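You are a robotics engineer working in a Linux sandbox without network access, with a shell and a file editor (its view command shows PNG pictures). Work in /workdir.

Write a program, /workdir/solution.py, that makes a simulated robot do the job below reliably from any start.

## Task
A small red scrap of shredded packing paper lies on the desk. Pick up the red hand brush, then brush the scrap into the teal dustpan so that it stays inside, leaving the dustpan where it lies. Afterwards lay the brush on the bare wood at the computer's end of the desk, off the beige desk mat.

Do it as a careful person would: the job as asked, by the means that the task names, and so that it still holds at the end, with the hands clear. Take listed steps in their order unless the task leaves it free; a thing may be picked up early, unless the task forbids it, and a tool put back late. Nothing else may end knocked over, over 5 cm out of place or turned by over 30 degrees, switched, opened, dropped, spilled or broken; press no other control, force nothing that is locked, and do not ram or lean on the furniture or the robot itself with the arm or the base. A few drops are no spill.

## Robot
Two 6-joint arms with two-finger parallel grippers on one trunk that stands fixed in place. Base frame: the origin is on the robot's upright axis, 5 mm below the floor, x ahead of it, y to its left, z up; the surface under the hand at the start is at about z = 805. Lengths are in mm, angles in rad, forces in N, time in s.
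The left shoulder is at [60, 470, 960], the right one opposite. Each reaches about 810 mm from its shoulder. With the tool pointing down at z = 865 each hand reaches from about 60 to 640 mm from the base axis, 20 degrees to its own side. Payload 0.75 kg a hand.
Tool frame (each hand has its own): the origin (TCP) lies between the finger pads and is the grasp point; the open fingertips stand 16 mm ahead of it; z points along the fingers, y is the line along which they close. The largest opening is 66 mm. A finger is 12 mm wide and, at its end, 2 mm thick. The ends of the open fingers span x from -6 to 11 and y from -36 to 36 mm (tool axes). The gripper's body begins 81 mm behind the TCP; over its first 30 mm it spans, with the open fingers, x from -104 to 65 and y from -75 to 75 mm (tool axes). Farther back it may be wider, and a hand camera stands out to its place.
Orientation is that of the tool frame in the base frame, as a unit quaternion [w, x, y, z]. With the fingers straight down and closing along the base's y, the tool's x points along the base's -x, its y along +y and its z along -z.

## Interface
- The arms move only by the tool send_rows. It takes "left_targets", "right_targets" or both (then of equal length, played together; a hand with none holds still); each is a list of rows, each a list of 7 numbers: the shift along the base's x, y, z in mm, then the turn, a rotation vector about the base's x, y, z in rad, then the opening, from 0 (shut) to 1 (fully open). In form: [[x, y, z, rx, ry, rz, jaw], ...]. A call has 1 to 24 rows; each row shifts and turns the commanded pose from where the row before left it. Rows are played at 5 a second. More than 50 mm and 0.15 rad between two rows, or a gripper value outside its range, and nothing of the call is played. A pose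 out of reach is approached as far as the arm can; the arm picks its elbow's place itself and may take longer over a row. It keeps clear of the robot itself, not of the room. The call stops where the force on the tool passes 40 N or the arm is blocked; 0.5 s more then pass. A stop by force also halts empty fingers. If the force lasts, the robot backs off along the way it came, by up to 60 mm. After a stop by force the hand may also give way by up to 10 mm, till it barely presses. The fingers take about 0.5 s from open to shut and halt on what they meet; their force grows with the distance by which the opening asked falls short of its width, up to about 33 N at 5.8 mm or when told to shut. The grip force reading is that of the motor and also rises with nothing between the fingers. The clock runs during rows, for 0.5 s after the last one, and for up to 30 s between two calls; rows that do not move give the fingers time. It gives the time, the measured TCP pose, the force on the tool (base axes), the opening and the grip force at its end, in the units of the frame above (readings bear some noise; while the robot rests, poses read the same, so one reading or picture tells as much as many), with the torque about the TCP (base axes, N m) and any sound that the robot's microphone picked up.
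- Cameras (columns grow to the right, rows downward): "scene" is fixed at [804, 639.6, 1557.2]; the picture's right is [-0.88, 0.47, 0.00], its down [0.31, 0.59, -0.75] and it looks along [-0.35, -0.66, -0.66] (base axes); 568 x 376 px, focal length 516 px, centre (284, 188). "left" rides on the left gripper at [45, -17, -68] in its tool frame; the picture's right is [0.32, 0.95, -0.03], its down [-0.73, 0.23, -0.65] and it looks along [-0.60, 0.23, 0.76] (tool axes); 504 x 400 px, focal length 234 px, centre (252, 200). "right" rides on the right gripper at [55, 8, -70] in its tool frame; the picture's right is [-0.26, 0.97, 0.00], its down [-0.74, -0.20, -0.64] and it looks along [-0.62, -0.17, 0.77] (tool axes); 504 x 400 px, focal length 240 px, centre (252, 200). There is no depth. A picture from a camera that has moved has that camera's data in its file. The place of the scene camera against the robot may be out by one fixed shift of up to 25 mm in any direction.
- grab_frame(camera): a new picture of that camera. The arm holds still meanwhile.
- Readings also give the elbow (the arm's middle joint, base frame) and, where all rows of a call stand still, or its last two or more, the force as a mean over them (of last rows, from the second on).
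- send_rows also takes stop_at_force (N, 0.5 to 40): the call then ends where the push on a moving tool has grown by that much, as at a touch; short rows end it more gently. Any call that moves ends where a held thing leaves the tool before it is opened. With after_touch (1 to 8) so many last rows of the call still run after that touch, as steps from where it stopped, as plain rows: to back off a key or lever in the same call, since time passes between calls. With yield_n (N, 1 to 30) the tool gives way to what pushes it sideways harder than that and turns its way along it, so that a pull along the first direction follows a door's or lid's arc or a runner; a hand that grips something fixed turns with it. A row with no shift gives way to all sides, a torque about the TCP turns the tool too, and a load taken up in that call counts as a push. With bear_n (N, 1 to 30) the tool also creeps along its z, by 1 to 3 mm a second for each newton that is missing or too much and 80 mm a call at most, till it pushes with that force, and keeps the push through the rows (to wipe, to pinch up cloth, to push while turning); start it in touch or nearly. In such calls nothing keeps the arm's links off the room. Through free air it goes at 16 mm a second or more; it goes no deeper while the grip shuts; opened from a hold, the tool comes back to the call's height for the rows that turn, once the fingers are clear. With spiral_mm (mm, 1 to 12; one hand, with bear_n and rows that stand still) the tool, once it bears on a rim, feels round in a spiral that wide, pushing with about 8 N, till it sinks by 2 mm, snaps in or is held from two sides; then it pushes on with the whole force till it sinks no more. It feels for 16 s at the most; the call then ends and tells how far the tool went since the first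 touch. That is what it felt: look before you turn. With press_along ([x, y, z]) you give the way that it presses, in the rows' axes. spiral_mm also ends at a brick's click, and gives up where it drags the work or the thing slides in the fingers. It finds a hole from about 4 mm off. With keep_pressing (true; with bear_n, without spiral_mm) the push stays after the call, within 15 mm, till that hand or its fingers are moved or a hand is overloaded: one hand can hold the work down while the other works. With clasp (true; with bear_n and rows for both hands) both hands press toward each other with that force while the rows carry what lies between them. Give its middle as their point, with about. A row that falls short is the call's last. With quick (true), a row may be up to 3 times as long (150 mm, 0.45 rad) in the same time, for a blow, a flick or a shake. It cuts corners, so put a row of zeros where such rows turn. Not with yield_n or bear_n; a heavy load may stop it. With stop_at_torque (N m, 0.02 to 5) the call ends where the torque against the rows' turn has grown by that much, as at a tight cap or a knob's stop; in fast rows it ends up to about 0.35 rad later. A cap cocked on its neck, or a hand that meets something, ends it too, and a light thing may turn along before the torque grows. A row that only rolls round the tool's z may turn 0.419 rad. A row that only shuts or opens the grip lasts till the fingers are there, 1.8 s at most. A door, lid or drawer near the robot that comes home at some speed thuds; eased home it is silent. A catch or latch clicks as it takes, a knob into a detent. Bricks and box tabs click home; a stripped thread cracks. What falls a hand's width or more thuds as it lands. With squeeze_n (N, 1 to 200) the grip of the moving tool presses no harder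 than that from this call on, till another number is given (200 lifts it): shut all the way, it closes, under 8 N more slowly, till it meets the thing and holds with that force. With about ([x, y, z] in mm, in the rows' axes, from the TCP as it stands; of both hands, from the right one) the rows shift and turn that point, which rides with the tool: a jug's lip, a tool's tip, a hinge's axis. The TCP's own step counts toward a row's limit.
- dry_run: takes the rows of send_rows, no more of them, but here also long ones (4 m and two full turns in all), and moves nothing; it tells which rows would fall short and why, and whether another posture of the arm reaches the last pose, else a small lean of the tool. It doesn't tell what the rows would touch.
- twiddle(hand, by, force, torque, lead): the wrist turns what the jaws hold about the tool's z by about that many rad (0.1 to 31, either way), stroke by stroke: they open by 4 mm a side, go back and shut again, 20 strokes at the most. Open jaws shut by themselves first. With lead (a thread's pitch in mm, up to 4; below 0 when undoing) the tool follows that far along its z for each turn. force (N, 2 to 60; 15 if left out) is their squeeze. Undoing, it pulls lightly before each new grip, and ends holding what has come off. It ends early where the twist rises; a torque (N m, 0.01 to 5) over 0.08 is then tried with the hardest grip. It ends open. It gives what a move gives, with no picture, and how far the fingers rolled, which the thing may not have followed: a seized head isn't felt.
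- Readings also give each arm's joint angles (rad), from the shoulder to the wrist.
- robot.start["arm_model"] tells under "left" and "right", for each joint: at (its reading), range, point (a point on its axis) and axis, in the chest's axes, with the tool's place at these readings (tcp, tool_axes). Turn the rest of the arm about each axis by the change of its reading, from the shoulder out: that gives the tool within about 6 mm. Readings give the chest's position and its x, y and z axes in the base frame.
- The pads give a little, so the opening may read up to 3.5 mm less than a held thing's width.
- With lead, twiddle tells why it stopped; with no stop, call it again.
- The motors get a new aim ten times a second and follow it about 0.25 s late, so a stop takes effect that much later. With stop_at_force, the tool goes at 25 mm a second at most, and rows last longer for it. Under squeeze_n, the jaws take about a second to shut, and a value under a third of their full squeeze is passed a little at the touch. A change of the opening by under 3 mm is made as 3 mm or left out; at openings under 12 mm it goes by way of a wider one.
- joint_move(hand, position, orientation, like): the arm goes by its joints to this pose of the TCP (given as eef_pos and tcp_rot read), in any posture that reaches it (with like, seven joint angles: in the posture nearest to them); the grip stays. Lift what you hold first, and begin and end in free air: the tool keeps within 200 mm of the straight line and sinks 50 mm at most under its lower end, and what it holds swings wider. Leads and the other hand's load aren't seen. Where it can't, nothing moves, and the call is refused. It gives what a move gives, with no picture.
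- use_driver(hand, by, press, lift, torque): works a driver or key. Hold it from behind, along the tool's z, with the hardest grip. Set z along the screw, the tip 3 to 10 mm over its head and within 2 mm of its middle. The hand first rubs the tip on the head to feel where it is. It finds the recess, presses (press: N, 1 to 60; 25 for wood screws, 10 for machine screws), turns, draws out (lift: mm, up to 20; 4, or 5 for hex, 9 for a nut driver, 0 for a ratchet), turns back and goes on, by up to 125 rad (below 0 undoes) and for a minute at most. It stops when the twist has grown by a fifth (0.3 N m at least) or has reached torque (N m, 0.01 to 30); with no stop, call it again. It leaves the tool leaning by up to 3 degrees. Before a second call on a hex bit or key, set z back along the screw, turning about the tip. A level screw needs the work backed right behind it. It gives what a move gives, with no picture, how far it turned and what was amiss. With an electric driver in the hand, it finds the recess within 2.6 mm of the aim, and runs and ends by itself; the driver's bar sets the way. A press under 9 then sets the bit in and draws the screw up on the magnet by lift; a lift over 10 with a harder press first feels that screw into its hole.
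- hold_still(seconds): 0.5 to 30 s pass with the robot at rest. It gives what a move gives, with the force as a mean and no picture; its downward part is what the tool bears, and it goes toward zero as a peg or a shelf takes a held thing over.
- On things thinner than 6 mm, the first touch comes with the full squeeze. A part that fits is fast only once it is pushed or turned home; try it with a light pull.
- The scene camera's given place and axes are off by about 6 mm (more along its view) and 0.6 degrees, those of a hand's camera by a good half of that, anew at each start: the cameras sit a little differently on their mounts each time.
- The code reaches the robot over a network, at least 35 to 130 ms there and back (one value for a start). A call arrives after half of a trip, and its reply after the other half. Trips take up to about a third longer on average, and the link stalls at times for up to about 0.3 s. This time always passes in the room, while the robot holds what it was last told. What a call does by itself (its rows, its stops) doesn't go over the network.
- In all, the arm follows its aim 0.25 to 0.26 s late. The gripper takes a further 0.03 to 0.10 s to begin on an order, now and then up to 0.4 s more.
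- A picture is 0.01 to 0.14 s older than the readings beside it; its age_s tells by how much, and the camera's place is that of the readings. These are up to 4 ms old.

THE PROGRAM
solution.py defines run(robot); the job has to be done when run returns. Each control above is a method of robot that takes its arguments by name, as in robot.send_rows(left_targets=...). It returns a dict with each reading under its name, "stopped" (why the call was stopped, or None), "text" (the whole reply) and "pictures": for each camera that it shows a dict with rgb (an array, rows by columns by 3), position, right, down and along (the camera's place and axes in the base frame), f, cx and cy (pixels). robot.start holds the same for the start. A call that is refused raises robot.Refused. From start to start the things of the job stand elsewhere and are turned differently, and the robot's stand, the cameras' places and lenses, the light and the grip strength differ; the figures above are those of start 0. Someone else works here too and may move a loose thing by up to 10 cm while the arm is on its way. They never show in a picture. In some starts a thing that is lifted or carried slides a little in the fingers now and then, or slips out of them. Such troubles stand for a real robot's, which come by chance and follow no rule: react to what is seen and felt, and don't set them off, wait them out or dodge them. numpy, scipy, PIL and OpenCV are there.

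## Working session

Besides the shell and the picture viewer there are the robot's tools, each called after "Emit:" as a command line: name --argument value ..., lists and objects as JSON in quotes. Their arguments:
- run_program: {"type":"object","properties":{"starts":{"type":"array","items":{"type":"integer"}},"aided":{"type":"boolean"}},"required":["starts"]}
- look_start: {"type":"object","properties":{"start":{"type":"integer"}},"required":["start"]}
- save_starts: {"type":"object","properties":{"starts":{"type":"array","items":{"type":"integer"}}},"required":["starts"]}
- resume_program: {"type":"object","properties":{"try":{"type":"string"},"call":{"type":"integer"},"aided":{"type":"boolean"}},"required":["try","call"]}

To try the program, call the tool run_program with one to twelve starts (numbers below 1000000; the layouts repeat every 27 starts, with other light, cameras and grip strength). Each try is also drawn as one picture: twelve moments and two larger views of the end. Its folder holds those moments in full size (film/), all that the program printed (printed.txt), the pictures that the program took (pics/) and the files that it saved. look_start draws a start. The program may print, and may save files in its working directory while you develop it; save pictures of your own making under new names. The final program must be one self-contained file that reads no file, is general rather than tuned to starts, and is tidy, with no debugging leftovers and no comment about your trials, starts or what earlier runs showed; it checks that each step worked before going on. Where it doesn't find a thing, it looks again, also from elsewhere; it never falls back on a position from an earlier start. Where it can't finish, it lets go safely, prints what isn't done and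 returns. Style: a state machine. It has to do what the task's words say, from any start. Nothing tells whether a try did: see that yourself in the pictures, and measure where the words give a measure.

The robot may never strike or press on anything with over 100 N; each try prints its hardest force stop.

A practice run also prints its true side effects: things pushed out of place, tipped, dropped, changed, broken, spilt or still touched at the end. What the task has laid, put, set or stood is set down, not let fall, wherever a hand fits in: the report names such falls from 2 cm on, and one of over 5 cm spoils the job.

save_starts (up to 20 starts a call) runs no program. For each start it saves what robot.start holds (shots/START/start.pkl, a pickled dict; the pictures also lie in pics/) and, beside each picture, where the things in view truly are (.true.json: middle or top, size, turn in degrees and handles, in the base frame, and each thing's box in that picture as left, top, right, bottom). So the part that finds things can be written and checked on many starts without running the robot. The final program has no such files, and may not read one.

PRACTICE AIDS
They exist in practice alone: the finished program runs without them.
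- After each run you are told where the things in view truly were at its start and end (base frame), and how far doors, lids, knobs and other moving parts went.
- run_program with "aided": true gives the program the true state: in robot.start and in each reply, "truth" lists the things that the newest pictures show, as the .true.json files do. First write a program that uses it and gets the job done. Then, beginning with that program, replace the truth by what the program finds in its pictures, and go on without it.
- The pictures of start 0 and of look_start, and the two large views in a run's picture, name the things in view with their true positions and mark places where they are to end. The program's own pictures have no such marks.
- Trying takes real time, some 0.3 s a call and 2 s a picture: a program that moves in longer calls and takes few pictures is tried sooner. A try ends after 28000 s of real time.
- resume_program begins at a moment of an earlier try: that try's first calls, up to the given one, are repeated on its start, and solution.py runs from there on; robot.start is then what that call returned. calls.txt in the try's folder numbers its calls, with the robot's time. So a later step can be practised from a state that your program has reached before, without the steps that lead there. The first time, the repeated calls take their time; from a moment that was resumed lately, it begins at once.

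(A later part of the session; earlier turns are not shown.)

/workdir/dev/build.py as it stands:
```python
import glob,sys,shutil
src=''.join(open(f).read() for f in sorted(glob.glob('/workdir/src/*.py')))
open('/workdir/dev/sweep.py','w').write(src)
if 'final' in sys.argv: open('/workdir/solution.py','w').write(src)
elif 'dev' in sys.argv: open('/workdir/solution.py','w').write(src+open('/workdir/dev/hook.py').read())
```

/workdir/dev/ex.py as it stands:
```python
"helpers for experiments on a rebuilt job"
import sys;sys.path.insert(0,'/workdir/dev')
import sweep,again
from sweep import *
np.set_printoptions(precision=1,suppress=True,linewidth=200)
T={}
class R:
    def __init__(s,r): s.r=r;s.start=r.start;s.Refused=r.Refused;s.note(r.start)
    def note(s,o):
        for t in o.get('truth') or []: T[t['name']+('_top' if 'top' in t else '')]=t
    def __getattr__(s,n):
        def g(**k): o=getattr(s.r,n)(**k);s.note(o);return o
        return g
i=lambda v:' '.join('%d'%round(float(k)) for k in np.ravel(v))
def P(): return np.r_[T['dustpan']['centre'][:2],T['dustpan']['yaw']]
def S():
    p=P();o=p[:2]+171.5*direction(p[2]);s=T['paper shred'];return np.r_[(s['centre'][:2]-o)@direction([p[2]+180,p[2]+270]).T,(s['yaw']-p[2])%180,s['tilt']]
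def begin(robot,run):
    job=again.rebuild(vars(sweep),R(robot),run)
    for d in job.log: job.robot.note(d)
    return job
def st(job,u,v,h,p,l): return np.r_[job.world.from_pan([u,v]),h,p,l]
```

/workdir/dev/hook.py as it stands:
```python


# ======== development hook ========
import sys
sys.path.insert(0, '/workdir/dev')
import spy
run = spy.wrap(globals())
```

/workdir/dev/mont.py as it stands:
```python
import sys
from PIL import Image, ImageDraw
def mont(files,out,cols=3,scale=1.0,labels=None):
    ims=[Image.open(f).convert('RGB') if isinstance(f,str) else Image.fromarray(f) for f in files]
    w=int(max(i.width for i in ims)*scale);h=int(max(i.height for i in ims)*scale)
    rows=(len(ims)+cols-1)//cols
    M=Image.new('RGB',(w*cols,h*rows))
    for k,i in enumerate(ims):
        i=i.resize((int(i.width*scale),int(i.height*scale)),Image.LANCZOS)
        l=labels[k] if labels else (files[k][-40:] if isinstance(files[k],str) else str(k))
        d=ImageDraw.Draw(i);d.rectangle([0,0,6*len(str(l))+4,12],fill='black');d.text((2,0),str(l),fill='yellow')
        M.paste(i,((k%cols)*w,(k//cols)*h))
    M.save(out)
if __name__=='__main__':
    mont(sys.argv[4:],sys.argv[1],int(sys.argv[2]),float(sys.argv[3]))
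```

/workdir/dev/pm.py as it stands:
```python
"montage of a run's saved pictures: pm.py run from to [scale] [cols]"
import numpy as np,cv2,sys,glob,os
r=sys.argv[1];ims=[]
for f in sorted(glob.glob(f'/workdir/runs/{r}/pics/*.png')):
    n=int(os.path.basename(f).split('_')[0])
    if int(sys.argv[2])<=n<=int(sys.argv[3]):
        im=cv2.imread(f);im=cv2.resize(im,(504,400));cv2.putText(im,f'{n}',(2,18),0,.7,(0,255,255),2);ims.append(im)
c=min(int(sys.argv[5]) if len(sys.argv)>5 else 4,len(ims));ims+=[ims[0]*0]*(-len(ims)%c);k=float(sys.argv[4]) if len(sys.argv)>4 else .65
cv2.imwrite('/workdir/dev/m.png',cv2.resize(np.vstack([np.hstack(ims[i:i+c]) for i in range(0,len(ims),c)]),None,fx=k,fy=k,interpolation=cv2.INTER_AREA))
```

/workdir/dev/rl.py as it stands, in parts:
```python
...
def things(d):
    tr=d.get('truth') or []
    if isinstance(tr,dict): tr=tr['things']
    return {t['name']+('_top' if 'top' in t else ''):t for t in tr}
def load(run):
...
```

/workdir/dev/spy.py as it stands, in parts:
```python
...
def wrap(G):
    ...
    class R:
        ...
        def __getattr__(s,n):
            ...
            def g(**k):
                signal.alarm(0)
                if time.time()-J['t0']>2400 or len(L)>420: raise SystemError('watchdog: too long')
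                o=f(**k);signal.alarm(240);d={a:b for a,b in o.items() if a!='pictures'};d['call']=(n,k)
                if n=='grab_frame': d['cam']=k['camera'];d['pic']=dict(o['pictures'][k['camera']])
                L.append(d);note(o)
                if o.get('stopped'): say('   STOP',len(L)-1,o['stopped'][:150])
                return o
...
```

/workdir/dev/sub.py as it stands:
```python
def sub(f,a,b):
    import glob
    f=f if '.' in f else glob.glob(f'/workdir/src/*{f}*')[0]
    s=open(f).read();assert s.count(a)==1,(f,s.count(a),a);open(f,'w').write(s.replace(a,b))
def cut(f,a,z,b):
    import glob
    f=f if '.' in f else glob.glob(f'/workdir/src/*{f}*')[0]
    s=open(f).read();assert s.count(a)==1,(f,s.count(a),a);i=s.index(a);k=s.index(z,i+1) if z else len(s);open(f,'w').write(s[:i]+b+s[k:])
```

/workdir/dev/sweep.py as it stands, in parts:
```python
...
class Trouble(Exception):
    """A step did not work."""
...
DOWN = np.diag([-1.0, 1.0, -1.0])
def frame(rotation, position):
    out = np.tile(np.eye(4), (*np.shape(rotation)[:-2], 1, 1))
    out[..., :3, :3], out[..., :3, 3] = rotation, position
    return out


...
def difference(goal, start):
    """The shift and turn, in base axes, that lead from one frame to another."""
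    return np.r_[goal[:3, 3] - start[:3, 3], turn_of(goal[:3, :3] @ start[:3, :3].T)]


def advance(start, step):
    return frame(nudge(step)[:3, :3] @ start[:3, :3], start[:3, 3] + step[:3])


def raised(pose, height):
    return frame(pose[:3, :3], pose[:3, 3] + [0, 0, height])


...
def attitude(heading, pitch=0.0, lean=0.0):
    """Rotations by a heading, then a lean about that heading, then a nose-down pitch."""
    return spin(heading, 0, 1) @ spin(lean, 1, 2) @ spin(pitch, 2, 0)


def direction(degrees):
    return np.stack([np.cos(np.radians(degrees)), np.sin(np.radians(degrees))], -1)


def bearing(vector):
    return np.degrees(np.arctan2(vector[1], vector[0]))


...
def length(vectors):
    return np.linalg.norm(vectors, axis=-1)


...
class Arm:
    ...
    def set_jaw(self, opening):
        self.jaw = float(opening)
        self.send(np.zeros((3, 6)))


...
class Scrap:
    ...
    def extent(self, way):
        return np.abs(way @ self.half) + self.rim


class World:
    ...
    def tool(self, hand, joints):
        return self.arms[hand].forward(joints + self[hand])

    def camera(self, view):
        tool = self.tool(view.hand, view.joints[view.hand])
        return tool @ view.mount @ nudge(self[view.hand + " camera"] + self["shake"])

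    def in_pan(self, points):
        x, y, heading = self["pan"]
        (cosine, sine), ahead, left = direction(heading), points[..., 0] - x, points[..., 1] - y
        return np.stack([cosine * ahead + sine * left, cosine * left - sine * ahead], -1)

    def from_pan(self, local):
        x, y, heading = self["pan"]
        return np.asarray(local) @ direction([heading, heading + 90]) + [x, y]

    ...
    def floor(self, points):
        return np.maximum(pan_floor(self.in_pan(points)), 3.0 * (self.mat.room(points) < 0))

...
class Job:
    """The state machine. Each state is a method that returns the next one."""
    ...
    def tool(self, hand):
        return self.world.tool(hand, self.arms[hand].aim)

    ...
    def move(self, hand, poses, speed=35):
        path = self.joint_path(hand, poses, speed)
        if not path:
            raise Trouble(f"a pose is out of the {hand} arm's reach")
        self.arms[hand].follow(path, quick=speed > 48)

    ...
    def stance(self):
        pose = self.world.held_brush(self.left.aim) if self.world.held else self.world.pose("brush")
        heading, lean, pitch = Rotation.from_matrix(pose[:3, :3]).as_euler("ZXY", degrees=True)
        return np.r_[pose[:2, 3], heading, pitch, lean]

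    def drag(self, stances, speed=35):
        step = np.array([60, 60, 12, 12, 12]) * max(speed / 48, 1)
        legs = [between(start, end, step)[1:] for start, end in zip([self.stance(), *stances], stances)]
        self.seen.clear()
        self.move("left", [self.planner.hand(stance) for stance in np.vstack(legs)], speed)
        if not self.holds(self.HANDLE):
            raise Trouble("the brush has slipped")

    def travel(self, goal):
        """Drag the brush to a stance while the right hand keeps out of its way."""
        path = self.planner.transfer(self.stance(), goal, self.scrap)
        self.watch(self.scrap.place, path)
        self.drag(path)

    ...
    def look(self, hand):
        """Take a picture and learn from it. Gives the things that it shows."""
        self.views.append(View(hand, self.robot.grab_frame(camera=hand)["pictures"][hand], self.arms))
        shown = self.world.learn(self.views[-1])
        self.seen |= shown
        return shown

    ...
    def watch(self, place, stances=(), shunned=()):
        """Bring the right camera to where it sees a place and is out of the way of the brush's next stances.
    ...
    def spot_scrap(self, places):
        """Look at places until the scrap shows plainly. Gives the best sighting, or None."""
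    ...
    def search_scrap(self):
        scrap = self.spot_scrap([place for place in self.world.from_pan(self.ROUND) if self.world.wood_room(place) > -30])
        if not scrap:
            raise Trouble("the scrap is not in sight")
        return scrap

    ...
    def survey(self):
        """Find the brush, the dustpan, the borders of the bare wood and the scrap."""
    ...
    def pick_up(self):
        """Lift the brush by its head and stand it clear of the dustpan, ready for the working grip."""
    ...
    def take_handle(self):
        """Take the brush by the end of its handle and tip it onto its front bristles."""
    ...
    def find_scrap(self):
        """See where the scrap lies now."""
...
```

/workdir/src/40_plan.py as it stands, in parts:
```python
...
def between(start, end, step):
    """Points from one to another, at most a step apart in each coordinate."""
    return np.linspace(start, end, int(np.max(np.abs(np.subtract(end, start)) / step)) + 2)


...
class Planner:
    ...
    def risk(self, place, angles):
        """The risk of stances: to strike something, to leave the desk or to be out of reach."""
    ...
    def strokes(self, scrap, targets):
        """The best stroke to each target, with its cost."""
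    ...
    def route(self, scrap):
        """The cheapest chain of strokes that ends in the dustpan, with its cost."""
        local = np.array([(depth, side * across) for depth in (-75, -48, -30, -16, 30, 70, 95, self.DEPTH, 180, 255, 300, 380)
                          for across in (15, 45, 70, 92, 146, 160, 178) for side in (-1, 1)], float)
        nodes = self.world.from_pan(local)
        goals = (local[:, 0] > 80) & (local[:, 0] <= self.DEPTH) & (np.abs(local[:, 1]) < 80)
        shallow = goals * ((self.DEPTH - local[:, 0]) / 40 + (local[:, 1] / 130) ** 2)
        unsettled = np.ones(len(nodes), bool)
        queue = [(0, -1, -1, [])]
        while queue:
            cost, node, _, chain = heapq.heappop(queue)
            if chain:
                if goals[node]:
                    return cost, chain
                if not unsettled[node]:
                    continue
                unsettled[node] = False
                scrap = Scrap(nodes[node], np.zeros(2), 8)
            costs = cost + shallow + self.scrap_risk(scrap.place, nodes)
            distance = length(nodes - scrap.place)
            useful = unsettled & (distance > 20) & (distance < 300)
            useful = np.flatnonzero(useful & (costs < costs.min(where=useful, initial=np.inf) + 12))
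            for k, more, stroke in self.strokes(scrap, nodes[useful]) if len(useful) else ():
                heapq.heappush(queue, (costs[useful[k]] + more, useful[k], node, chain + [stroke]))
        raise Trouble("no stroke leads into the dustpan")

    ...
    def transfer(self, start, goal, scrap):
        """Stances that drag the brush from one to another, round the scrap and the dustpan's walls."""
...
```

View /workdir/dev/m.png

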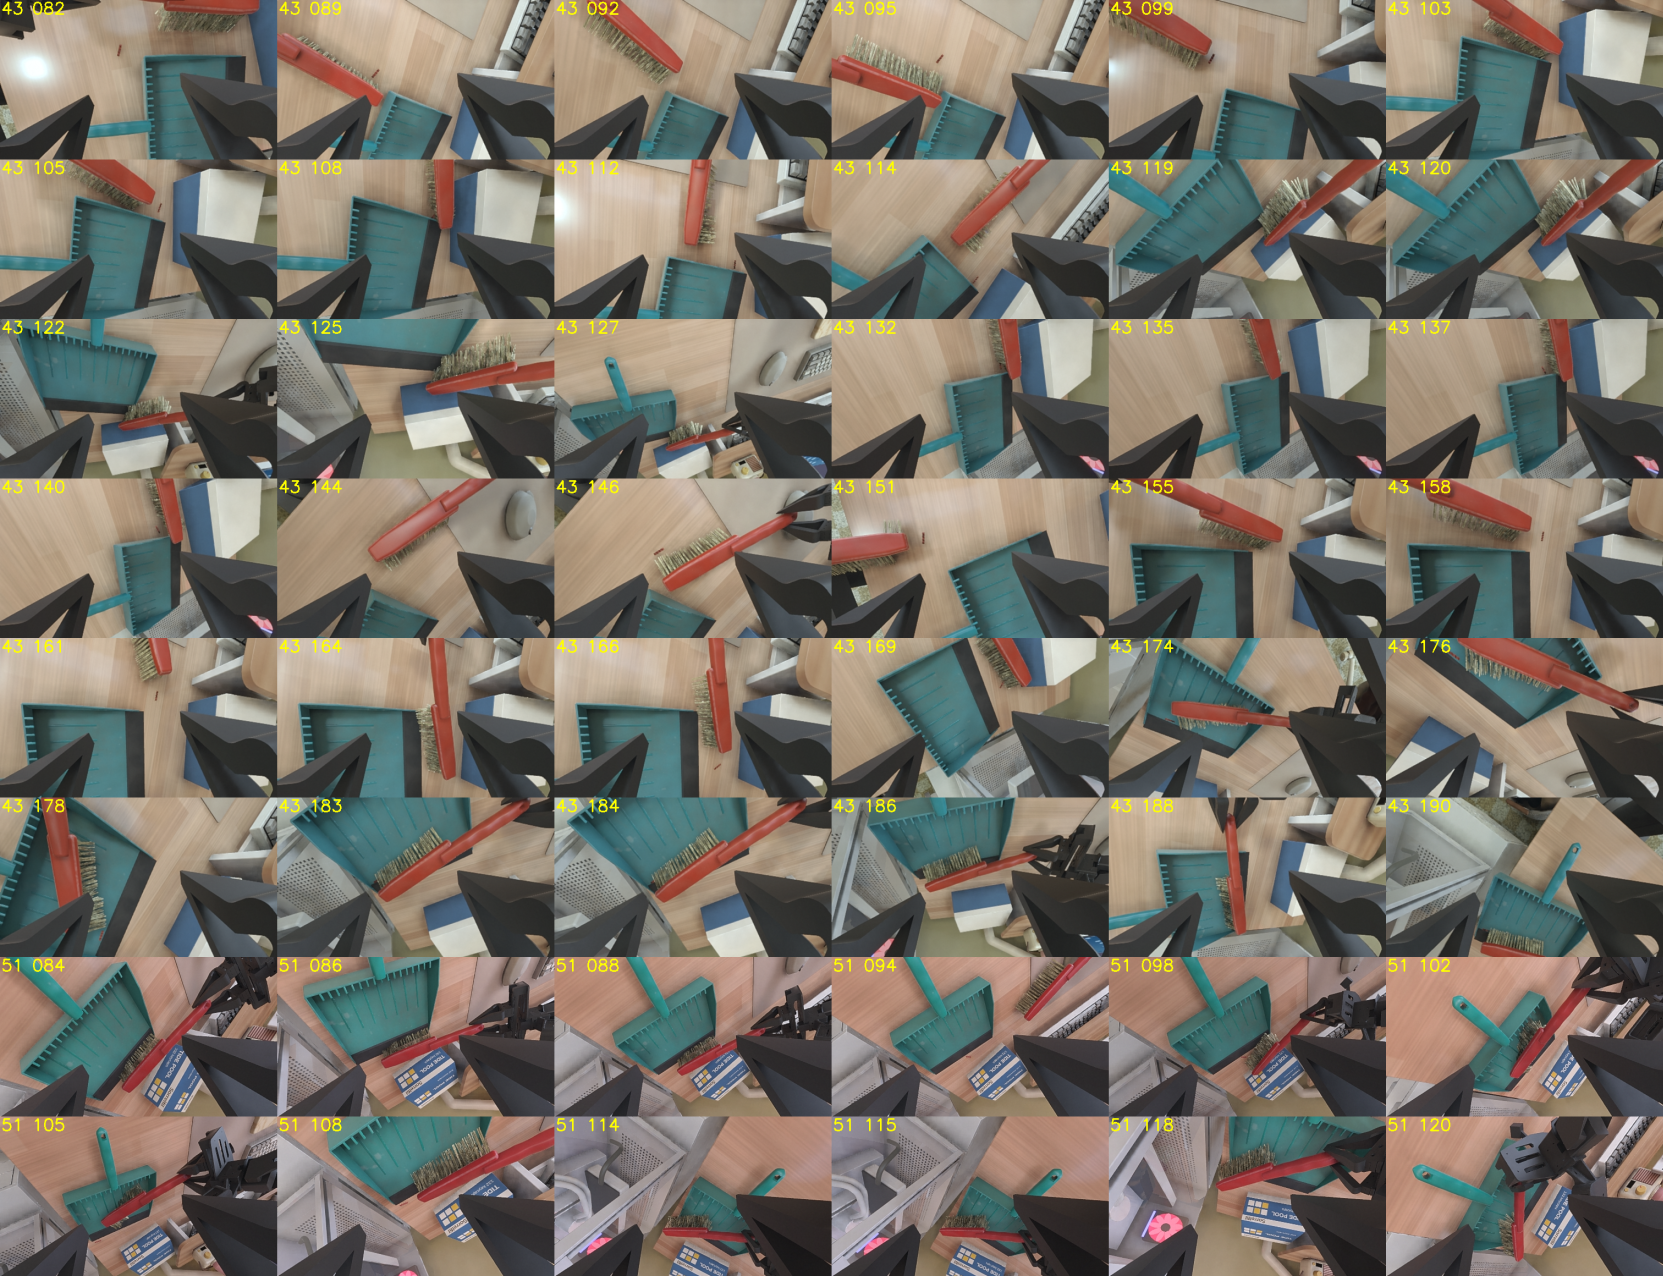

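```bash
cd /workdir; python dev/build.py; cat > dev/rig.py <<'E'
"practice rig: the right hand re-places the scrap between trial strokes"
from ex import *
import pickle,traceback,time,signal
class Rig:
    def __init__(s,robot,limit):
        def bark(*a): raise SystemError('watchdog')
        signal.signal(signal.SIGALRM,bark);signal.alarm(limit+300);s.end=time.time()+limit
        s.j=j=Job(R(robot));s.w=j.world;s.pl=j.planner;s.out=[];s.log=open('rig.txt','w',buffering=1)
        j.survey();j.pick_up();j.take_handle();j.find_scrap()
    def say(s,*a): print(*a,file=s.log)
    def finger(s,place,psi,h):
        w=s.w;sh=w.arms['right'].shoulder;b=bearing(place-sh[:2]);psi=(psi-b+90)%180-90
        for t in range(0,40,2):
            Rm=attitude(b,-t)@attitude(psi)@DOWN;p=np.r_[place,w.desk+w.floor(place)+h]-16*Rm[:,2]-2*Rm[:,0]
            if length(p-200*Rm[:,2]-sh)<570: return frame(Rm,p)
        raise Trouble('far')
    def settle(s,pose,n=3):
        j=s.j
        for _ in range(n):
            j.move('right',[pose],25)
            if length(difference(pose,s.w.tool('right',j.arms['right'].joints))[:3])<3: break
    def park(s):
        s.j.travel(np.r_[s.w.from_pan([-10,-235]),-80,8,0])
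    def find(s):
        j=s.j;j.scrap=j.spot_scrap([j.scrap.place]*2+[s.w.from_pan([150,30]),s.w.from_pan([0,30])]) or j.search_scrap()
    def put(s,uv,a):
        j=s.j;w=s.w;A=j.arms['right']
        for k in range(3):
            s.find();c=j.scrap;psi=bearing(c.half);u,v=w.in_pan(c.place);op=.36;pl=c.place
            if 0<u<215 and abs(v)<122 and (u>185 or abs(v)>100):
                pl=w.from_pan(np.clip([u,v],[0,-103],[187,103]));s.say('wall',i([u,v]))
            A.jaw=op;j.move('right',[s.finger(pl,psi,110)],48);s.settle(s.finger(pl,psi,14));s.settle(s.finger(pl,psi,-4-2*k),2)
            A.set_jaw(0);j.move('right',[s.finger(pl,psi,25),s.finger(pl,psi,85)],30);s.say('pick',i([u,v]),A.width)
            if A.width>.6: break
            j.move('right',[raised(j.tool('right'),130)],48)
        else: raise SystemError('no pick')
        pl=w.from_pan(uv);psi=w['pan'][2]+a
        j.move('right',[s.finger(pl,psi,85)],48);s.settle(s.finger(pl,psi,3));A.set_jaw(.3 if A.width<12 else .6)
        j.move('right',[s.finger(pl,psi,60),advance(s.finger(pl,psi,200),np.r_[-90,-30,0,0,0,0])],48)
        A.jaw=1.0;j.scrap=Scrap(pl,c.half);s.find()
    def note(s,*row):
        s.out.append(row);pickle.dump(s.out,open('res.pkl','wb'));s.say('ROW',i(row))
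    def uva(s): return (*s.w.in_pan(s.j.scrap.place),(bearing(s.j.scrap.half)-s.w['pan'][2])%180)
    def loop(s,trial):
        bad=0
        while time.time()<s.end and bad<4:
            try: trial()
            except Trouble as e: bad+=1;s.say(traceback.format_exc()[-600:])
def main(robot,limit,trial):
    g=None
    try: g=Rig(robot,limit);g.rng=np.random.default_rng(int(time.time()*1000)%2**31);g.loop(lambda:trial(g))
    except BaseException as e: print(repr(e));open('err.txt','w').write(traceback.format_exc())
    signal.alarm(0);print(g and len(g.out))
E
cat > solution.py <<'E'
import sys;sys.path.insert(0,'/workdir/dev')
from rig import *
def trial(g):
    j,w,pl,rng=g.j,g.w,g.pl,g.rng
    g.park();g.put([rng.choice([-10,-18,-35]),rng.uniform(-5,30)],rng.uniform(0,180))
    s=j.scrap.place;u,v,a0=g.uva()
    for n in range(3000):
        l=rng.choice([10,22,34]);p,a=[(6,-22),(6,-35),(10,-20),(14,-15)][rng.integers(4)];h=rng.uniform(-88,-45);phi=rng.uniform(88,115);sw=rng.choice([0,-20])
        way=direction(h+sw/2-phi);t=s-a*direction(h);d=(95-u)/(way@direction(w['pan'][2]))
        A=np.r_[t-way*(24+j.scrap.extent(way)),h,p,l];B=np.r_[t+d*way,h+sw,p,l]
        if max(pl.risk(k[:2],k[2:]) for k in np.linspace(A,B,4))<2.5: break
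    else: raise Trouble('no stroke')
    pace=rng.choice([50,85,120,145]);L=length((B-A)[:2]);path=A+np.r_[np.arange(0,L-5,pace)/L,1][:,None]*(B-A)
    j.travel(A);j.watch(s+way*d,[A,B]);j.drag([A]);p0=P()
    j.drag(path[1:],1.5*pace);j.scrap=Scrap(s+way*d,j.scrap.half)
    sc=j.spot_scrap([j.scrap.place,s])
    if not sc: j.drag([np.r_[B[:2]-35*way,B[2],p+8,-22]],20);sc=j.spot_scrap([j.scrap.place,w.from_pan([190,60]),j.scrap.place])
    if sc: j.scrap=sc
    g.note(pace,l,p,a,h-wrap(w['pan'][2]-180),phi,sw,u,v,a0,*(g.uva() if sc else (999,0,0)),length((P()-p0)[:2]))
def run(robot): main(robot,420,trial)
E
```

```text
(no output)
```

Emit:
run_program --starts '[19,46]' --aided true

```text
start 19: the program ran to its end; ended at 124 s after 75 calls; force stops 0; side effects: hand brush is still touched; picture: runs/040_start19/film.png
truly, at the start (base frame, mm): hand brush middle [418.0, 144.0, 839.0], turned -95.0 degrees; paper shred middle [282.0, -150.0, 799.0], turned -43.0 degrees; dustpan top [494.0, -204.0, 802.0], turned -2.0 degrees; standing desk right end top [485.0, -123.0, 797.0], turned -95.0 degrees; computer glass door middle [447.0, -511.0, 922.0], turned to 0.0 degrees (shut 0.0, open 100.0); dustpan middle [456.0, -203.0, 829.0], turned -2.0 degrees; desk sitting height button middle [210.0, -203.0, 734.0], slid to -0.0 (shut 0.0, open 2.0); desk down button middle [213.0, -174.0, 734.0], slid to -0.0 (shut 0.0, open 2.0); computer middle [674.0, -551.0, 907.0], turned -95.0 degrees; mouse middle [580.0, 251.0, 820.0], turned -107.0 degrees
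truly, at the end (base frame, mm): 
truly, parts that move: computer glass door turns from 0 (shut) to 100 (open) degrees: 0 at the start, 0 to 0 on the way, 0 at the end; desk sitting height button slides from 0 (shut) to 2 (open) mm: -0 at the start, -0 to -0 on the way, -0 at the end; desk down button slides from 0 (shut) to 2 (open) mm: -0 at the start, -0 to -0 on the way, -0 at the end; desk keyboard enter key slides from 0 (shut) to 4 (open) mm: -0 at the start, -0 to -0 on the way, -0 at the end; desk keyboard backslash key slides from 0 (shut) to 4 (open) mm: -0 at the start, -0 to -0 on the way, -0 at the end; desk keyboard backspace key slides from 0 (shut) to 4 (open) mm: -0 at the start, -0 to -0 on the way, -0 at the end; mini radio tuning dial turns from 0 (shut) to 270 (open) degrees: 0 at the start, 0 to 0 on the way, 0 at the end; desk keyboard menu key slides from 0 (shut) to 4 (open) mm: -0 at the start, -0 to -0 on the way, -0 at the end
2

start 46: the program ran to its end; ended at 134 s after 94 calls; force stops 0; side effects: hand brush is still touched; picture: runs/040_start46/film.png
truly, at the start (base frame, mm): hand brush middle [418.0, 144.0, 839.0], turned -95.0 degrees; paper shred middle [282.0, -150.0, 799.0], turned -43.0 degrees; dustpan top [494.0, -204.0, 802.0], turned -2.0 degrees; standing desk right end top [485.0, -124.0, 797.0], turned -95.0 degrees; computer glass door middle [447.0, -511.0, 922.0], turned to 0.0 degrees (shut 0.0, open 100.0); dustpan middle [456.0, -203.0, 829.0], turned -2.0 degrees; mouse middle [580.0, 251.0, 820.0], turned -107.0 degrees; elephant plush middle [744.0, -524.0, 1233.0]
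truly, at the end (base frame, mm): hand brush middle [623.0, 158.0, 849.0], turned -82.0 degrees; dustpan top [494.0, -204.0, 803.0], turned -2.0 degrees; standing desk right end top [485.0, -124.0, 798.0], turned -95.0 degrees; mouse scroll wheel middle [607.0, 236.0, 828.0], turned to 0.0 degrees (shut 0.0, open 360.0); mouse middle [580.0, 251.0, 821.0], turned -107.0 degrees; spare keyboard middle [795.0, 201.0, 887.0], turned -95.0 degrees; monitor power button middle [798.0, 150.0, 1009.0], slid to -0.0 (shut 0.0, open 2.0); desk mat middle [548.0, 534.0, 799.0], turned -95.0 degrees; mini radio tuning dial middle [801.0, 46.0, 1009.0], turned to 0.0 degrees (shut 0.0, open 270.0); mini radio middle [843.0, 66.0, 994.0], turned -95.0 degrees; desk standing height button middle [208.0, -232.0, 735.0], slid to -0.0 (shut 0.0, open 2.0); desk sitting height button middle [210.0, -203.0, 735.0], slid to -0.0 (shut 0.0, open 2.0); desk down button middle [213.0, -174.0, 735.0], slid to -0.0 (shut 0.0, open 2.0); desk up button middle [216.0, -145.0, 735.0], slid to -0.0 (shut 0.0, open 2.0); standing desk middle [691.0, 608.0, 761.0], slid to 0.5 (shut 0.0, open 220.0); monitor riser middle [882.0, 514.0, 875.0], turned -95.0 degrees
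truly, parts that move: computer glass door turns from 0 (shut) to 100 (open) degrees: 0 at the start, 0 to 0 on the way, 0 at the end; desk keyboard second shift key slides from 0 (shut) to 4 (open) mm: -0 at the start, -0 to -0 on the way, -0 at the end; monitor power button slides from 0 (shut) to 2 (open) mm: -0 at the start, -0 to -0 on the way, -0 at the end; desk keyboard enter key slides from 0 (shut) to 4 (open) mm: -0 at the start, -0 to -0 on the way, -0 at the end; desk keyboard backslash key slides from 0 (shut) to 4 (open) mm: -0 at the start, -0 to -0 on the way, -0 at the end; desk keyboard backspace key slides from 0 (shut) to 4 (open) mm: -0 at the start, -0 to -0 on the way, -0 at the end; mini radio tuning dial turns from 0 (shut) to 270 (open) degrees: 0 at the start, 0 to 0 on the way, 0 at the end; desk keyboard close-bracket key slides from 0 (shut) to 4 (open) mm: -0 at the start, -0 to -0 on the way, -0 at the end
1
```

```bash
cd /workdir; cat runs/040_*/rig.txt; tail -qn 8 runs/040_*/err.txt
```

```text
pick 347 -47 4.2
ROW 50 34 6 -22 -57 93 0 -38 19 13 -7 52 89 0
pick -7 52 4.2
ROW 145 22 10 -20 -50 94 -20 -14 15 164 -18 44 105 0
pick 347 -46 4.3
ROW 145 22 14 -15 -69 109 0 -13 5 98 999 0 0 0
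pick 326 125 0.0
^^^^^^^^^^^^^^^^^^^^^^^^^^^^^^^
  File "/workdir/dev/rig.py", line 29, in put
    s.find();c=j.scrap;psi=bearing(c.half);u,v=w.in_pan(c.place);op=.36;pl=c.place
    ~~~~~~^^
  File "/workdir/dev/rig.py", line 25, in find
    j=s.j;j.scrap=j.spot_scrap([j.scrap.place]*2+[s.w.from_pan([150,30]),s.w.from_pan([0,30])]) or j.search_scrap()
                                                                                                   ~~~~~~~~~~~~~~^^
  File "/workdir/dev/sweep.py", line 1152, in search_scrap
    raise Trouble("the scrap is not in sight")
sweep.Trouble: the scrap is not in sight
tail: cannot open 'runs/040_*/err.txt' for reading: No such file or directory
```

```bash
cd /workdir
python - <<'E'
import sys;sys.path.insert(0,'dev')
from sub import *
f='dev/rig.py'
sub(f,"j.take_handle();j.find_scrap()","j.take_handle();j.find_scrap();s.p0=None;s.age=0")
cut(f,"    def park(s):","    def put(s","""    def go(s,A):
        s.j.drag(s.pl.transfer(s.j.stance(),A,s.j.scrap)[::-2][::-1])
    def park(s): s.go(np.r_[s.w.from_pan([-10,-225]),-80,8,0])
    def origin(s): p=P();return np.r_[p[:2]+171.5*direction(p[2]),p[2]]
    def away(s): s.j.move('right',[frame(attitude(20)@DOWN,[400,-400,s.w.desk+200])],48)
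    def refresh(s):
        j=s.j
        for k in range(4):
            j.watch(j.scrap.place,shunned=[s.w.camera(v)[:3,3] for v in j.views[len(j.views)-k:]]);T.pop('paper shred',0);j.look('right')
            if 'paper shred' in T: break
        s.p0=s.origin();s.away()
    def find(s):
        if s.p0 is None: s.refresh()
        o=s.origin();s.w['pan'][:]+=o-s.p0;s.p0=o;u,v,a,_=S()
        s.j.scrap=Scrap(s.w.from_pan([u,v]),12*direction(a+s.w['pan'][2]))
""")
sub(f,"            j.move('right',[raised(j.tool('right'),130)],48)\n","")
sub(f,"j.move('right',[s.finger(pl,psi,60),advance(s.finger(pl,psi,200),np.r_[-90,-30,0,0,0,0])],48)","j.move('right',[s.finger(pl,psi,90)],48);s.away()")
E
cat > solution.py <<'E'
import sys;sys.path.insert(0,'/workdir/dev')
from rig import *
def trial(g):
    j,w,pl,rng=g.j,g.w,g.pl,g.rng
    g.find();g.park();g.put([rng.choice([-10,-18,-30]),rng.uniform(-5,35)],rng.uniform(0,180))
    if len(g.out)%10==0: g.refresh();g.find()
    s=j.scrap.place;u,v,a0=g.uva();kind=rng.choice([0,1,2],p=[.68,.17,.15])
    for n in range(3000):
        l=rng.choice([-10,5,22,35]);p,a=[(3,-30),(5,-22),(5,-40),(10,-18),(15,-12)][rng.integers(5)];h=rng.uniform(-90,-35);phi=rng.uniform(70,115);ru=24
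        if kind==1: l=22
        if kind==2: l=0;p=rng.choice([20,32]);a=-12;h=rng.uniform(-35,0);phi=rng.uniform(160,185);ru=32
        way=direction(h-phi);t=s-a*direction(h);c=way@direction(w['pan'][2]);d=(42-u)/max(c,.1)
        A=np.r_[t-way*(ru+j.scrap.extent(way)),h,p,l];B=np.r_[t+d*way,h,p,l]
        if c>.55 and max(pl.risk(k[:2],k[2:]) for k in np.linspace(A,B,4))<2.5: break
    else: raise Trouble('no stroke')
    pace=rng.choice([8,20,40]);path=between(A,B,pace)
    if kind==1: path[:,4]=np.interp(w.in_pan(path[:,:2]+a*direction(h))[:,0],[-5,35],[22,-15])
    g.go(A);g.find();u,v,a0=g.uva();p0=P()
    j.drag(path[1:],48);g.find();m=(*g.uva(),S()[3],length((P()-p0)[:2]))
    if m[0]<12 and m[4]<4: j.drag([path[-1]+np.r_[22*way,0,0,0]],20);g.find()
    g.note(kind,pace,l,p,a,h-wrap(w['pan'][2]-180),phi,u,v,a0,*m,*g.uva(),S()[3],length((P()-p0)[:2]))
    if g.uva()[0]>8 or m[4]>4: j.drag([j.stance()-np.r_[25*way,0,0,0]],30)
def run(robot): main(robot,1700,trial)
E
```

```text
(no output)
```

Emit:
run_program --starts '[19,46,73,100]' --aided true

```text
start 19: the program ran to its end; ended at 71 s after 54 calls; force stops 2, the hardest at 40 N; side effects: hand brush is still touched; desk is still touched; picture: runs/041_start19/film.png
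truly, at the start (base frame, mm): hand brush middle [418.0, 144.0, 839.0], turned -95.0 degrees; paper shred middle [282.0, -150.0, 799.0], turned -43.0 degrees; dustpan top [494.0, -204.0, 802.0], turned -2.0 degrees; standing desk right end top [485.0, -123.0, 797.0], turned -95.0 degrees; computer glass door middle [447.0, -511.0, 922.0], turned to 0.0 degrees (shut 0.0, open 100.0); dustpan middle [456.0, -203.0, 829.0], turned -2.0 degrees; desk sitting height button middle [210.0, -203.0, 734.0], slid to -0.0 (shut 0.0, open 2.0); desk down button middle [213.0, -174.0, 734.0], slid to -0.0 (shut 0.0, open 2.0); computer middle [674.0, -551.0, 907.0], turned -95.0 degrees; mouse middle [580.0, 251.0, 820.0], turned -107.0 degrees
truly, at the end (base frame, mm): 
truly, parts that move: computer glass door turns from 0 (shut) to 100 (open) degrees: 0 at the start, 0 to 0 on the way, 0 at the end; desk sitting height button slides from 0 (shut) to 2 (open) mm: -0 at the start, -0 to -0 on the way, -0 at the end; desk down button slides from 0 (shut) to 2 (open) mm: -0 at the start, -0 to -0 on the way, -0 at the end; desk keyboard enter key slides from 0 (shut) to 4 (open) mm: -0 at the start, -0 to -0 on the way, -0 at the end; desk keyboard backslash key slides from 0 (shut) to 4 (open) mm: -0 at the start, -0 to -0 on the way, -0 at the end; desk keyboard backspace key slides from 0 (shut) to 4 (open) mm: -0 at the start, -0 to -0 on the way, -0 at the end; mini radio tuning dial turns from 0 (shut) to 270 (open) degrees: 0 at the start, 0 to 0 on the way, 0 at the end; desk keyboard menu key slides from 0 (shut) to 4 (open) mm: -0 at the start, -0 to -0 on the way, -0 at the end
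0

start 46: the program ran to its end; ended at 191 s after 122 calls; force stops 3, the hardest at 40 N; side effects: hand brush is still touched; computer is still touched; picture: runs/041_start46/film.png
truly, at the start (base frame, mm): hand brush middle [418.0, 144.0, 839.0], turned -95.0 degrees; paper shred middle [282.0, -150.0, 799.0], turned -43.0 degrees; dustpan top [494.0, -204.0, 802.0], turned -2.0 degrees; standing desk right end top [485.0, -124.0, 797.0], turned -95.0 degrees; computer glass door middle [447.0, -511.0, 922.0], turned to 0.0 degrees (shut 0.0, open 100.0); dustpan middle [456.0, -203.0, 829.0], turned -2.0 degrees; mouse middle [580.0, 251.0, 820.0], turned -107.0 degrees; elephant plush middle [744.0, -524.0, 1233.0]
truly, at the end (base frame, mm): hand brush middle [620.0, 166.0, 852.0], turned -82.0 degrees; dustpan top [526.0, -195.0, 802.0], turned 4.0 degrees; standing desk right end top [485.0, -124.0, 797.0], turned -95.0 degrees; mouse scroll wheel middle [607.0, 236.0, 827.0], turned to -0.0 degrees (shut 0.0, open 360.0); mouse middle [580.0, 251.0, 820.0], turned -107.0 degrees; spare keyboard middle [795.0, 201.0, 887.0], turned -95.0 degrees; computer glass door middle [410.0, -589.0, 922.0], turned to 0.0 degrees (shut 0.0, open 100.0); monitor power button middle [798.0, 150.0, 1009.0], slid to -0.0 (shut 0.0, open 2.0); desk mat middle [548.0, 533.0, 799.0], turned -95.0 degrees; dustpan middle [488.0, -197.0, 829.0], turned 4.0 degrees; mini radio tuning dial middle [801.0, 46.0, 1008.0], turned to 0.0 degrees (shut 0.0, open 270.0); mini radio middle [843.0, 66.0, 993.0], turned -95.0 degrees; standing desk middle [691.0, 608.0, 761.0], slid to 0.4 (shut 0.0, open 220.0); computer middle [640.0, -582.0,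 907.0], turned -83.0 degrees; monitor riser middle [882.0, 514.0, 875.0], turned -95.0 degrees; monitor middle [841.0, 428.0, 1187.0], turned to -0.0 degrees (shut -8.0, open 8.0)
truly, parts that move: computer glass door turns from 0 (shut) to 100 (open) degrees: 0 at the start, 0 to 0 on the way, 0 at the end; desk keyboard second shift key slides from 0 (shut) to 4 (open) mm: -0 at the start, -0 to -0 on the way, -0 at the end; monitor power button slides from 0 (shut) to 2 (open) mm: -0 at the start, -0 to -0 on the way, -0 at the end; desk keyboard enter key slides from 0 (shut) to 4 (open) mm: -0 at the start, -0 to -0 on the way, -0 at the end; desk keyboard backslash key slides from 0 (shut) to 4 (open) mm: -0 at the start, -0 to -0 on the way, -0 at the end; desk keyboard backspace key slides from 0 (shut) to 4 (open) mm: -0 at the start, -0 to -0 on the way, -0 at the end; mini radio tuning dial turns from 0 (shut) to 270 (open) degrees: 0 at the start, 0 to 0 on the way, 0 at the end; desk keyboard close-bracket key slides from 0 (shut) to 4 (open) mm: -0 at the start, -0 to -0 on the way, -0 at the end
2

start 73: the program ran to its end; ended at 73 s after 58 calls; force stops 3, the hardest at 52 N; side effects: shred is still touched; hand brush is still touched; picture: runs/041_start73/film.png
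truly, at the start (base frame, mm): hand brush middle [418.0, 144.0, 839.0], turned -95.0 degrees; dustpan top [494.0, -204.0, 802.0], turned -2.0 degrees; standing desk right end top [485.0, -123.0, 797.0], turned -95.0 degrees; dustpan middle [456.0, -203.0, 829.0], turned -2.0 degrees; computer glass door middle [447.0, -511.0, 922.0], turned to 0.0 degrees (shut 0.0, open 100.0); mouse middle [580.0, 251.0, 820.0], turned -107.0 degrees
truly, at the end (base frame, mm): 
truly, parts that move: computer glass door turns from 0 (shut) to 100 (open) degrees: 0 at the start, 0 to 0 on the way, 0 at the end; desk keyboard function key slides from 0 (shut) to 4 (open) mm: -0 at the start, -0 to -0 on the way, -0 at the end; monitor power button slides from 0 (shut) to 2 (open) mm: -0 at the start, -0 to -0 on the way, -0 at the end; desk keyboard second alt key slides from 0 (shut) to 4 (open) mm: -0 at the start, -0 to -0 on the way, -0 at the end; mini radio tuning dial turns from 0 (shut) to 270 (open) degrees: 0 at the start, 0 to 0 on the way, 0 at the end; desk keyboard comma key slides from 0 (shut) to 4 (open) mm: -0 at the start, -0 to -0 on the way, -0 at the end; desk keyboard m key slides from 0 (shut) to 4 (open) mm: -0 at the start, -0 to -0 on the way, -0 at the end; desk keyboard n key slides from 0 (shut) to 4 (open) mm: -0 at the start, -0 to -0 on the way, -0 at the end
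0

start 100: the program ran to its end; ended at 138 s after 107 calls; force stops 3, the hardest at 42 N; side effects: hand brush is still touched; computer is still touched; picture: runs/041_start100/film.png
truly, at the start (base frame, mm): hand brush middle [418.0, 144.0, 839.0], turned -95.0 degrees; paper shred middle [282.0, -150.0, 799.0], turned -43.0 degrees; dustpan top [494.0, -204.0, 802.0], turned -2.0 degrees; standing desk right end top [485.0, -124.0, 797.0], turned -95.0 degrees; dustpan middle [456.0, -203.0, 829.0], turned -2.0 degrees; computer glass door middle [447.0, -511.0, 922.0], turned to 0.0 degrees (shut 0.0, open 100.0); mouse middle [580.0, 251.0, 820.0], turned -107.0 degrees; desk keyboard second control key middle [583.0, 398.0, 827.0], slid to -0.0 (shut 0.0, open 4.0)
truly, at the end (base frame, mm): hand brush middle [621.0, 141.0, 847.0], turned -81.0 degrees; paper shred middle [654.0, -220.0, 799.0], turned -142.0 degrees; dustpan top [483.0, -200.0, 803.0], turned -4.0 degrees; standing desk right end top [485.0, -124.0, 798.0], turned -95.0 degrees; mouse scroll wheel middle [607.0, 236.0, 828.0], turned to 0.0 degrees (shut 0.0, open 360.0); mouse middle [580.0, 251.0, 821.0], turned -107.0 degrees; desk keyboard second control key middle [583.0, 398.0, 827.0], slid to -0.0 (shut 0.0, open 4.0); desk keyboard enter key middle [621.0, 406.0, 827.0], slid to -0.0 (shut 0.0, open 4.0); desk keyboard second shift key middle [603.0, 411.0, 827.0], slid to -0.0 (shut 0.0, open 4.0); desk keyboard menu key middle [584.0, 422.0, 827.0], slid to -0.0 (shut 0.0, open 4.0); desk keyboard quote key middle [623.0, 436.0, 827.0], slid to -0.0 (shut 0.0, open 4.0); desk keyboard open-bracket key middle [642.0, 440.0, 827.0], slid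 to -0.0 (shut 0.0, open 4.0); desk keyboard function key middle [585.0, 446.0, 827.0], slid to -0.0 (shut 0.0, open 4.0); desk keyboard slash key middle [604.0, 447.0, 827.0], slid to -0.0 (shut 0.0, open 4.0); spare keyboard middle [795.0, 201.0, 887.0], turned -95.0 degrees; desk keyboard semicolon key middle [624.0, 455.0, 827.0], slid to -0.0 (shut 0.0, open 4.0)
truly, parts that move: computer glass door turns from 0 (shut) to 100 (open) degrees: 0 at the start, 0 to 0 on the way, 0 at the end; desk keyboard second control key slides from 0 (shut) to 4 (open) mm: -0 at the start, -0 to -0 on the way, -0 at the end; desk keyboard second shift key slides from 0 (shut) to 4 (open) mm: -0 at the start, -0 to -0 on the way, -0 at the end; desk keyboard enter key slides from 0 (shut) to 4 (open) mm: -0 at the start, -0 to -0 on the way, -0 at the end; desk keyboard function key slides from 0 (shut) to 4 (open) mm: -0 at the start, -0 to -0 on the way, -0 at the end; desk keyboard slash key slides from 0 (shut) to 4 (open) mm: -0 at the start, -0 to -0 on the way, -0 at the end; desk keyboard quote key slides from 0 (shut) to 4 (open) mm: -0 at the start, -0 to -0 on the way, -0 at the end; desk keyboard close-bracket key slides from 0 (shut) to 4 (open) mm: -0 at the start, -0 to -0 on the way, -0 at the end
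0
```

```bash
cd /workdir; echo kind,pace,l,p,a,h,phi, u,v,a0, u,v,a,t,dp, u,v,a,t,dp; grep -h ROW runs/041_*/rig.txt | cut -c5- | sort -k1,1n -k3,3n -k6,6n; tail -qn 1 runs/041_*/err.txt; grep -h Trouble: runs/041_*/rig.txt
```

```text
kind,pace,l,p,a,h,phi, u,v,a0, u,v,a,t,dp, u,v,a,t,dp
1 20 22 10 -18 -75 101 -31 17 43 -31 17 43 90 0 -31 17 43 90 0
2 40 0 20 -12 -40 168 65 28 109 65 28 109 180 0 65 28 109 180 0
sweep.Trouble: stopped in row 8 (right hand): the force on the tool passed its limit at 40 N (the readings are from after the stop); the commanded pose is now the measured one
sweep.Trouble: stopped in row 1 (right hand): the force on the tool passed its limit at 42 N (the readings are from after the stop); the commanded pose is now the measured one
sweep.Trouble: stopped in row 3 (right hand): the force on the tool passed its limit at 40 N (the readings are from after the stop); the commanded pose is now the measured one
sweep.Trouble: no stroke
sweep.Trouble: stopped in row 12 (right hand): the force on the tool passed its limit at 40 N (the readings are from after the stop); the commanded pose is now the measured one
sweep.Trouble: stopped in row 1 (right hand): the force on the tool passed its limit at 40 N (the readings are from after the stop); the commanded pose is now the measured one
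sweep.Trouble: far
sweep.Trouble: far
sweep.Trouble: stopped in row 11 (right hand): the force on the tool passed its limit at 40 N (the readings are from after the stop); the commanded pose is now the measured one
sweep.Trouble: stopped in row 12 (right hand): the force on the tool passed its limit at 40 N (the readings are from after the stop); the commanded pose is now the measured one
sweep.Trouble: stopped in row 1 (right hand): the force on the tool passed its limit at 40 N (the readings are from after the stop); the commanded pose is now the measured one
sweep.Trouble: far
sweep.Trouble: stopped in row 1 (right hand): the force on the tool passed its limit at 44 N (the readings are from after the stop); the commanded pose is now the measured one
sweep.Trouble: stopped in row 1 (right hand): the force on the tool passed its limit at 43 N (the readings are from after the stop); the commanded pose is now the measured one
sweep.Trouble: stopped in row 1 (right hand): the force on the tool passed its limit at 52 N (the readings are from after the stop); the commanded pose is now the measured one
sweep.Trouble: a pose is out of the right arm's reachtail: cannot open 'runs/041_*/err.txt' for reading: No such file or directory
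```

```bash
cd /workdir/dev; python - <<'E'
from rl import *
L=pickle.load(open('/workdir/runs/039_start46/log.pkl','rb'))
for n in list(range(22,40))+list(range(98,112)):
    d=L[n];T=things(d);print(n,d['call'][0][:4],list(d['call'][1])[0][:5],len(T),T.get('paper shred',{}).get('centre'),end=' | ')
E
echo; cd ..; for s in 46 100 19; do grep -E '^(pick|ROW|wall)|rig.py", line|sweep.Trouble' runs/041_start$s/rig.txt | cut -c1-60 | tr '\n' ';'; echo; done; python dev/pm.py 041_start46 20 999 .6
```

```text
22 grab camer 0 None | 23 send left_ 0 None | 24 send left_ 0 None | 25 send left_ 0 None | 26 send left_ 0 None | 27 send left_ 0 None | 28 send left_ 0 None | 29 send right 11 None | 30 grab camer 16 [282.0, -150.0, 799.0] | 31 send right 16 [282.0, -150.0, 799.0] | 32 send left_ 10 [282.0, -150.0, 799.0] | 33 send left_ 9 [282.0, -150.0, 799.0] | 34 grab camer 7 [282.0, -150.0, 799.0] | 35 send right 7 [282.0, -150.0, 799.0] | 36 send left_ 7 [282.0, -150.0, 799.0] | 37 send left_ 8 [353.0, -135.0, 799.0] | 38 grab camer 9 None | 39 send left_ 7 None | 98 send right 14 [675.0, -187.0, 799.0] | 99 send left_ 14 [675.0, -187.0, 799.0] | 100 send left_ 8 [550.0, -238.0, 803.0] | 101 grab camer 10 None | 102 send right 10 None | 103 grab camer 7 None | 104 send left_ 12 None | 105 send right 12 None | 106 grab camer 11 None | 107 send right 12 None | 108 grab camer 13 [554.0, -240.0, 803.0] | 109 grab camer 12 [554.0, -240.0, 803.0] | 110 send right 11 [554.0, -240.0, 803.0] | 111 send left_ 11 [554.0, -240.0, 803.0] | 
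pick 347 -47 4.0;sweep.Trouble: stopped in row 11 (right hand): the force on ;pick -12 19 0.0;pick -12 19 0.0;pick -12 19 1.6;sweep.Trouble: stopped in row 12 (right hand): the force on ;  File "/workdir/dev/rig.py", line 44, in put;sweep.Trouble: stopped in row 1 (right hand): the force on t;pick -21 0 1.6;ROW 1 20 22 10 -18 -75 101 -31 17 43 -31 17 43 90 0 -31 17 4;pick 65 28 4.3;ROW 2 40 0 20 -12 -40 168 65 28 109 65 28 109 180 0 65 28 10;  File "/workdir/dev/rig.py", line 43, in put;  File "/workdir/dev/rig.py", line 16, in finger;sweep.Trouble: far;
pick 347 -47 4.3;sweep.Trouble: stopped in row 8 (right hand): the force on t;pick -18 17 0.0;  File "/workdir/dev/rig.py", line 44, in put;sweep.Trouble: stopped in row 1 (right hand): the force on t;pick -21 13 0.0;pick -22 13 0.0;pick -24 13 4.0;sweep.Trouble: stopped in row 3 (right hand): the force on t;pick -10 18 4.0;  File "/workdir/dev/rig.py", line 57, in loop;  File "/workdir/dev/rig.py", line 61, in <lambda>;sweep.Trouble: no stroke;
pick 347 -47 4.2;sweep.Trouble: stopped in row 12 (right hand): the force on ;  File "/workdir/dev/rig.py", line 44, in put;sweep.Trouble: stopped in row 1 (right hand): the force on t;  File "/workdir/dev/rig.py", line 43, in put;  File "/workdir/dev/rig.py", line 16, in finger;sweep.Trouble: far;  File "/workdir/dev/rig.py", line 43, in put;  File "/workdir/dev/rig.py", line 16, in finger;sweep.Trouble: far;
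```

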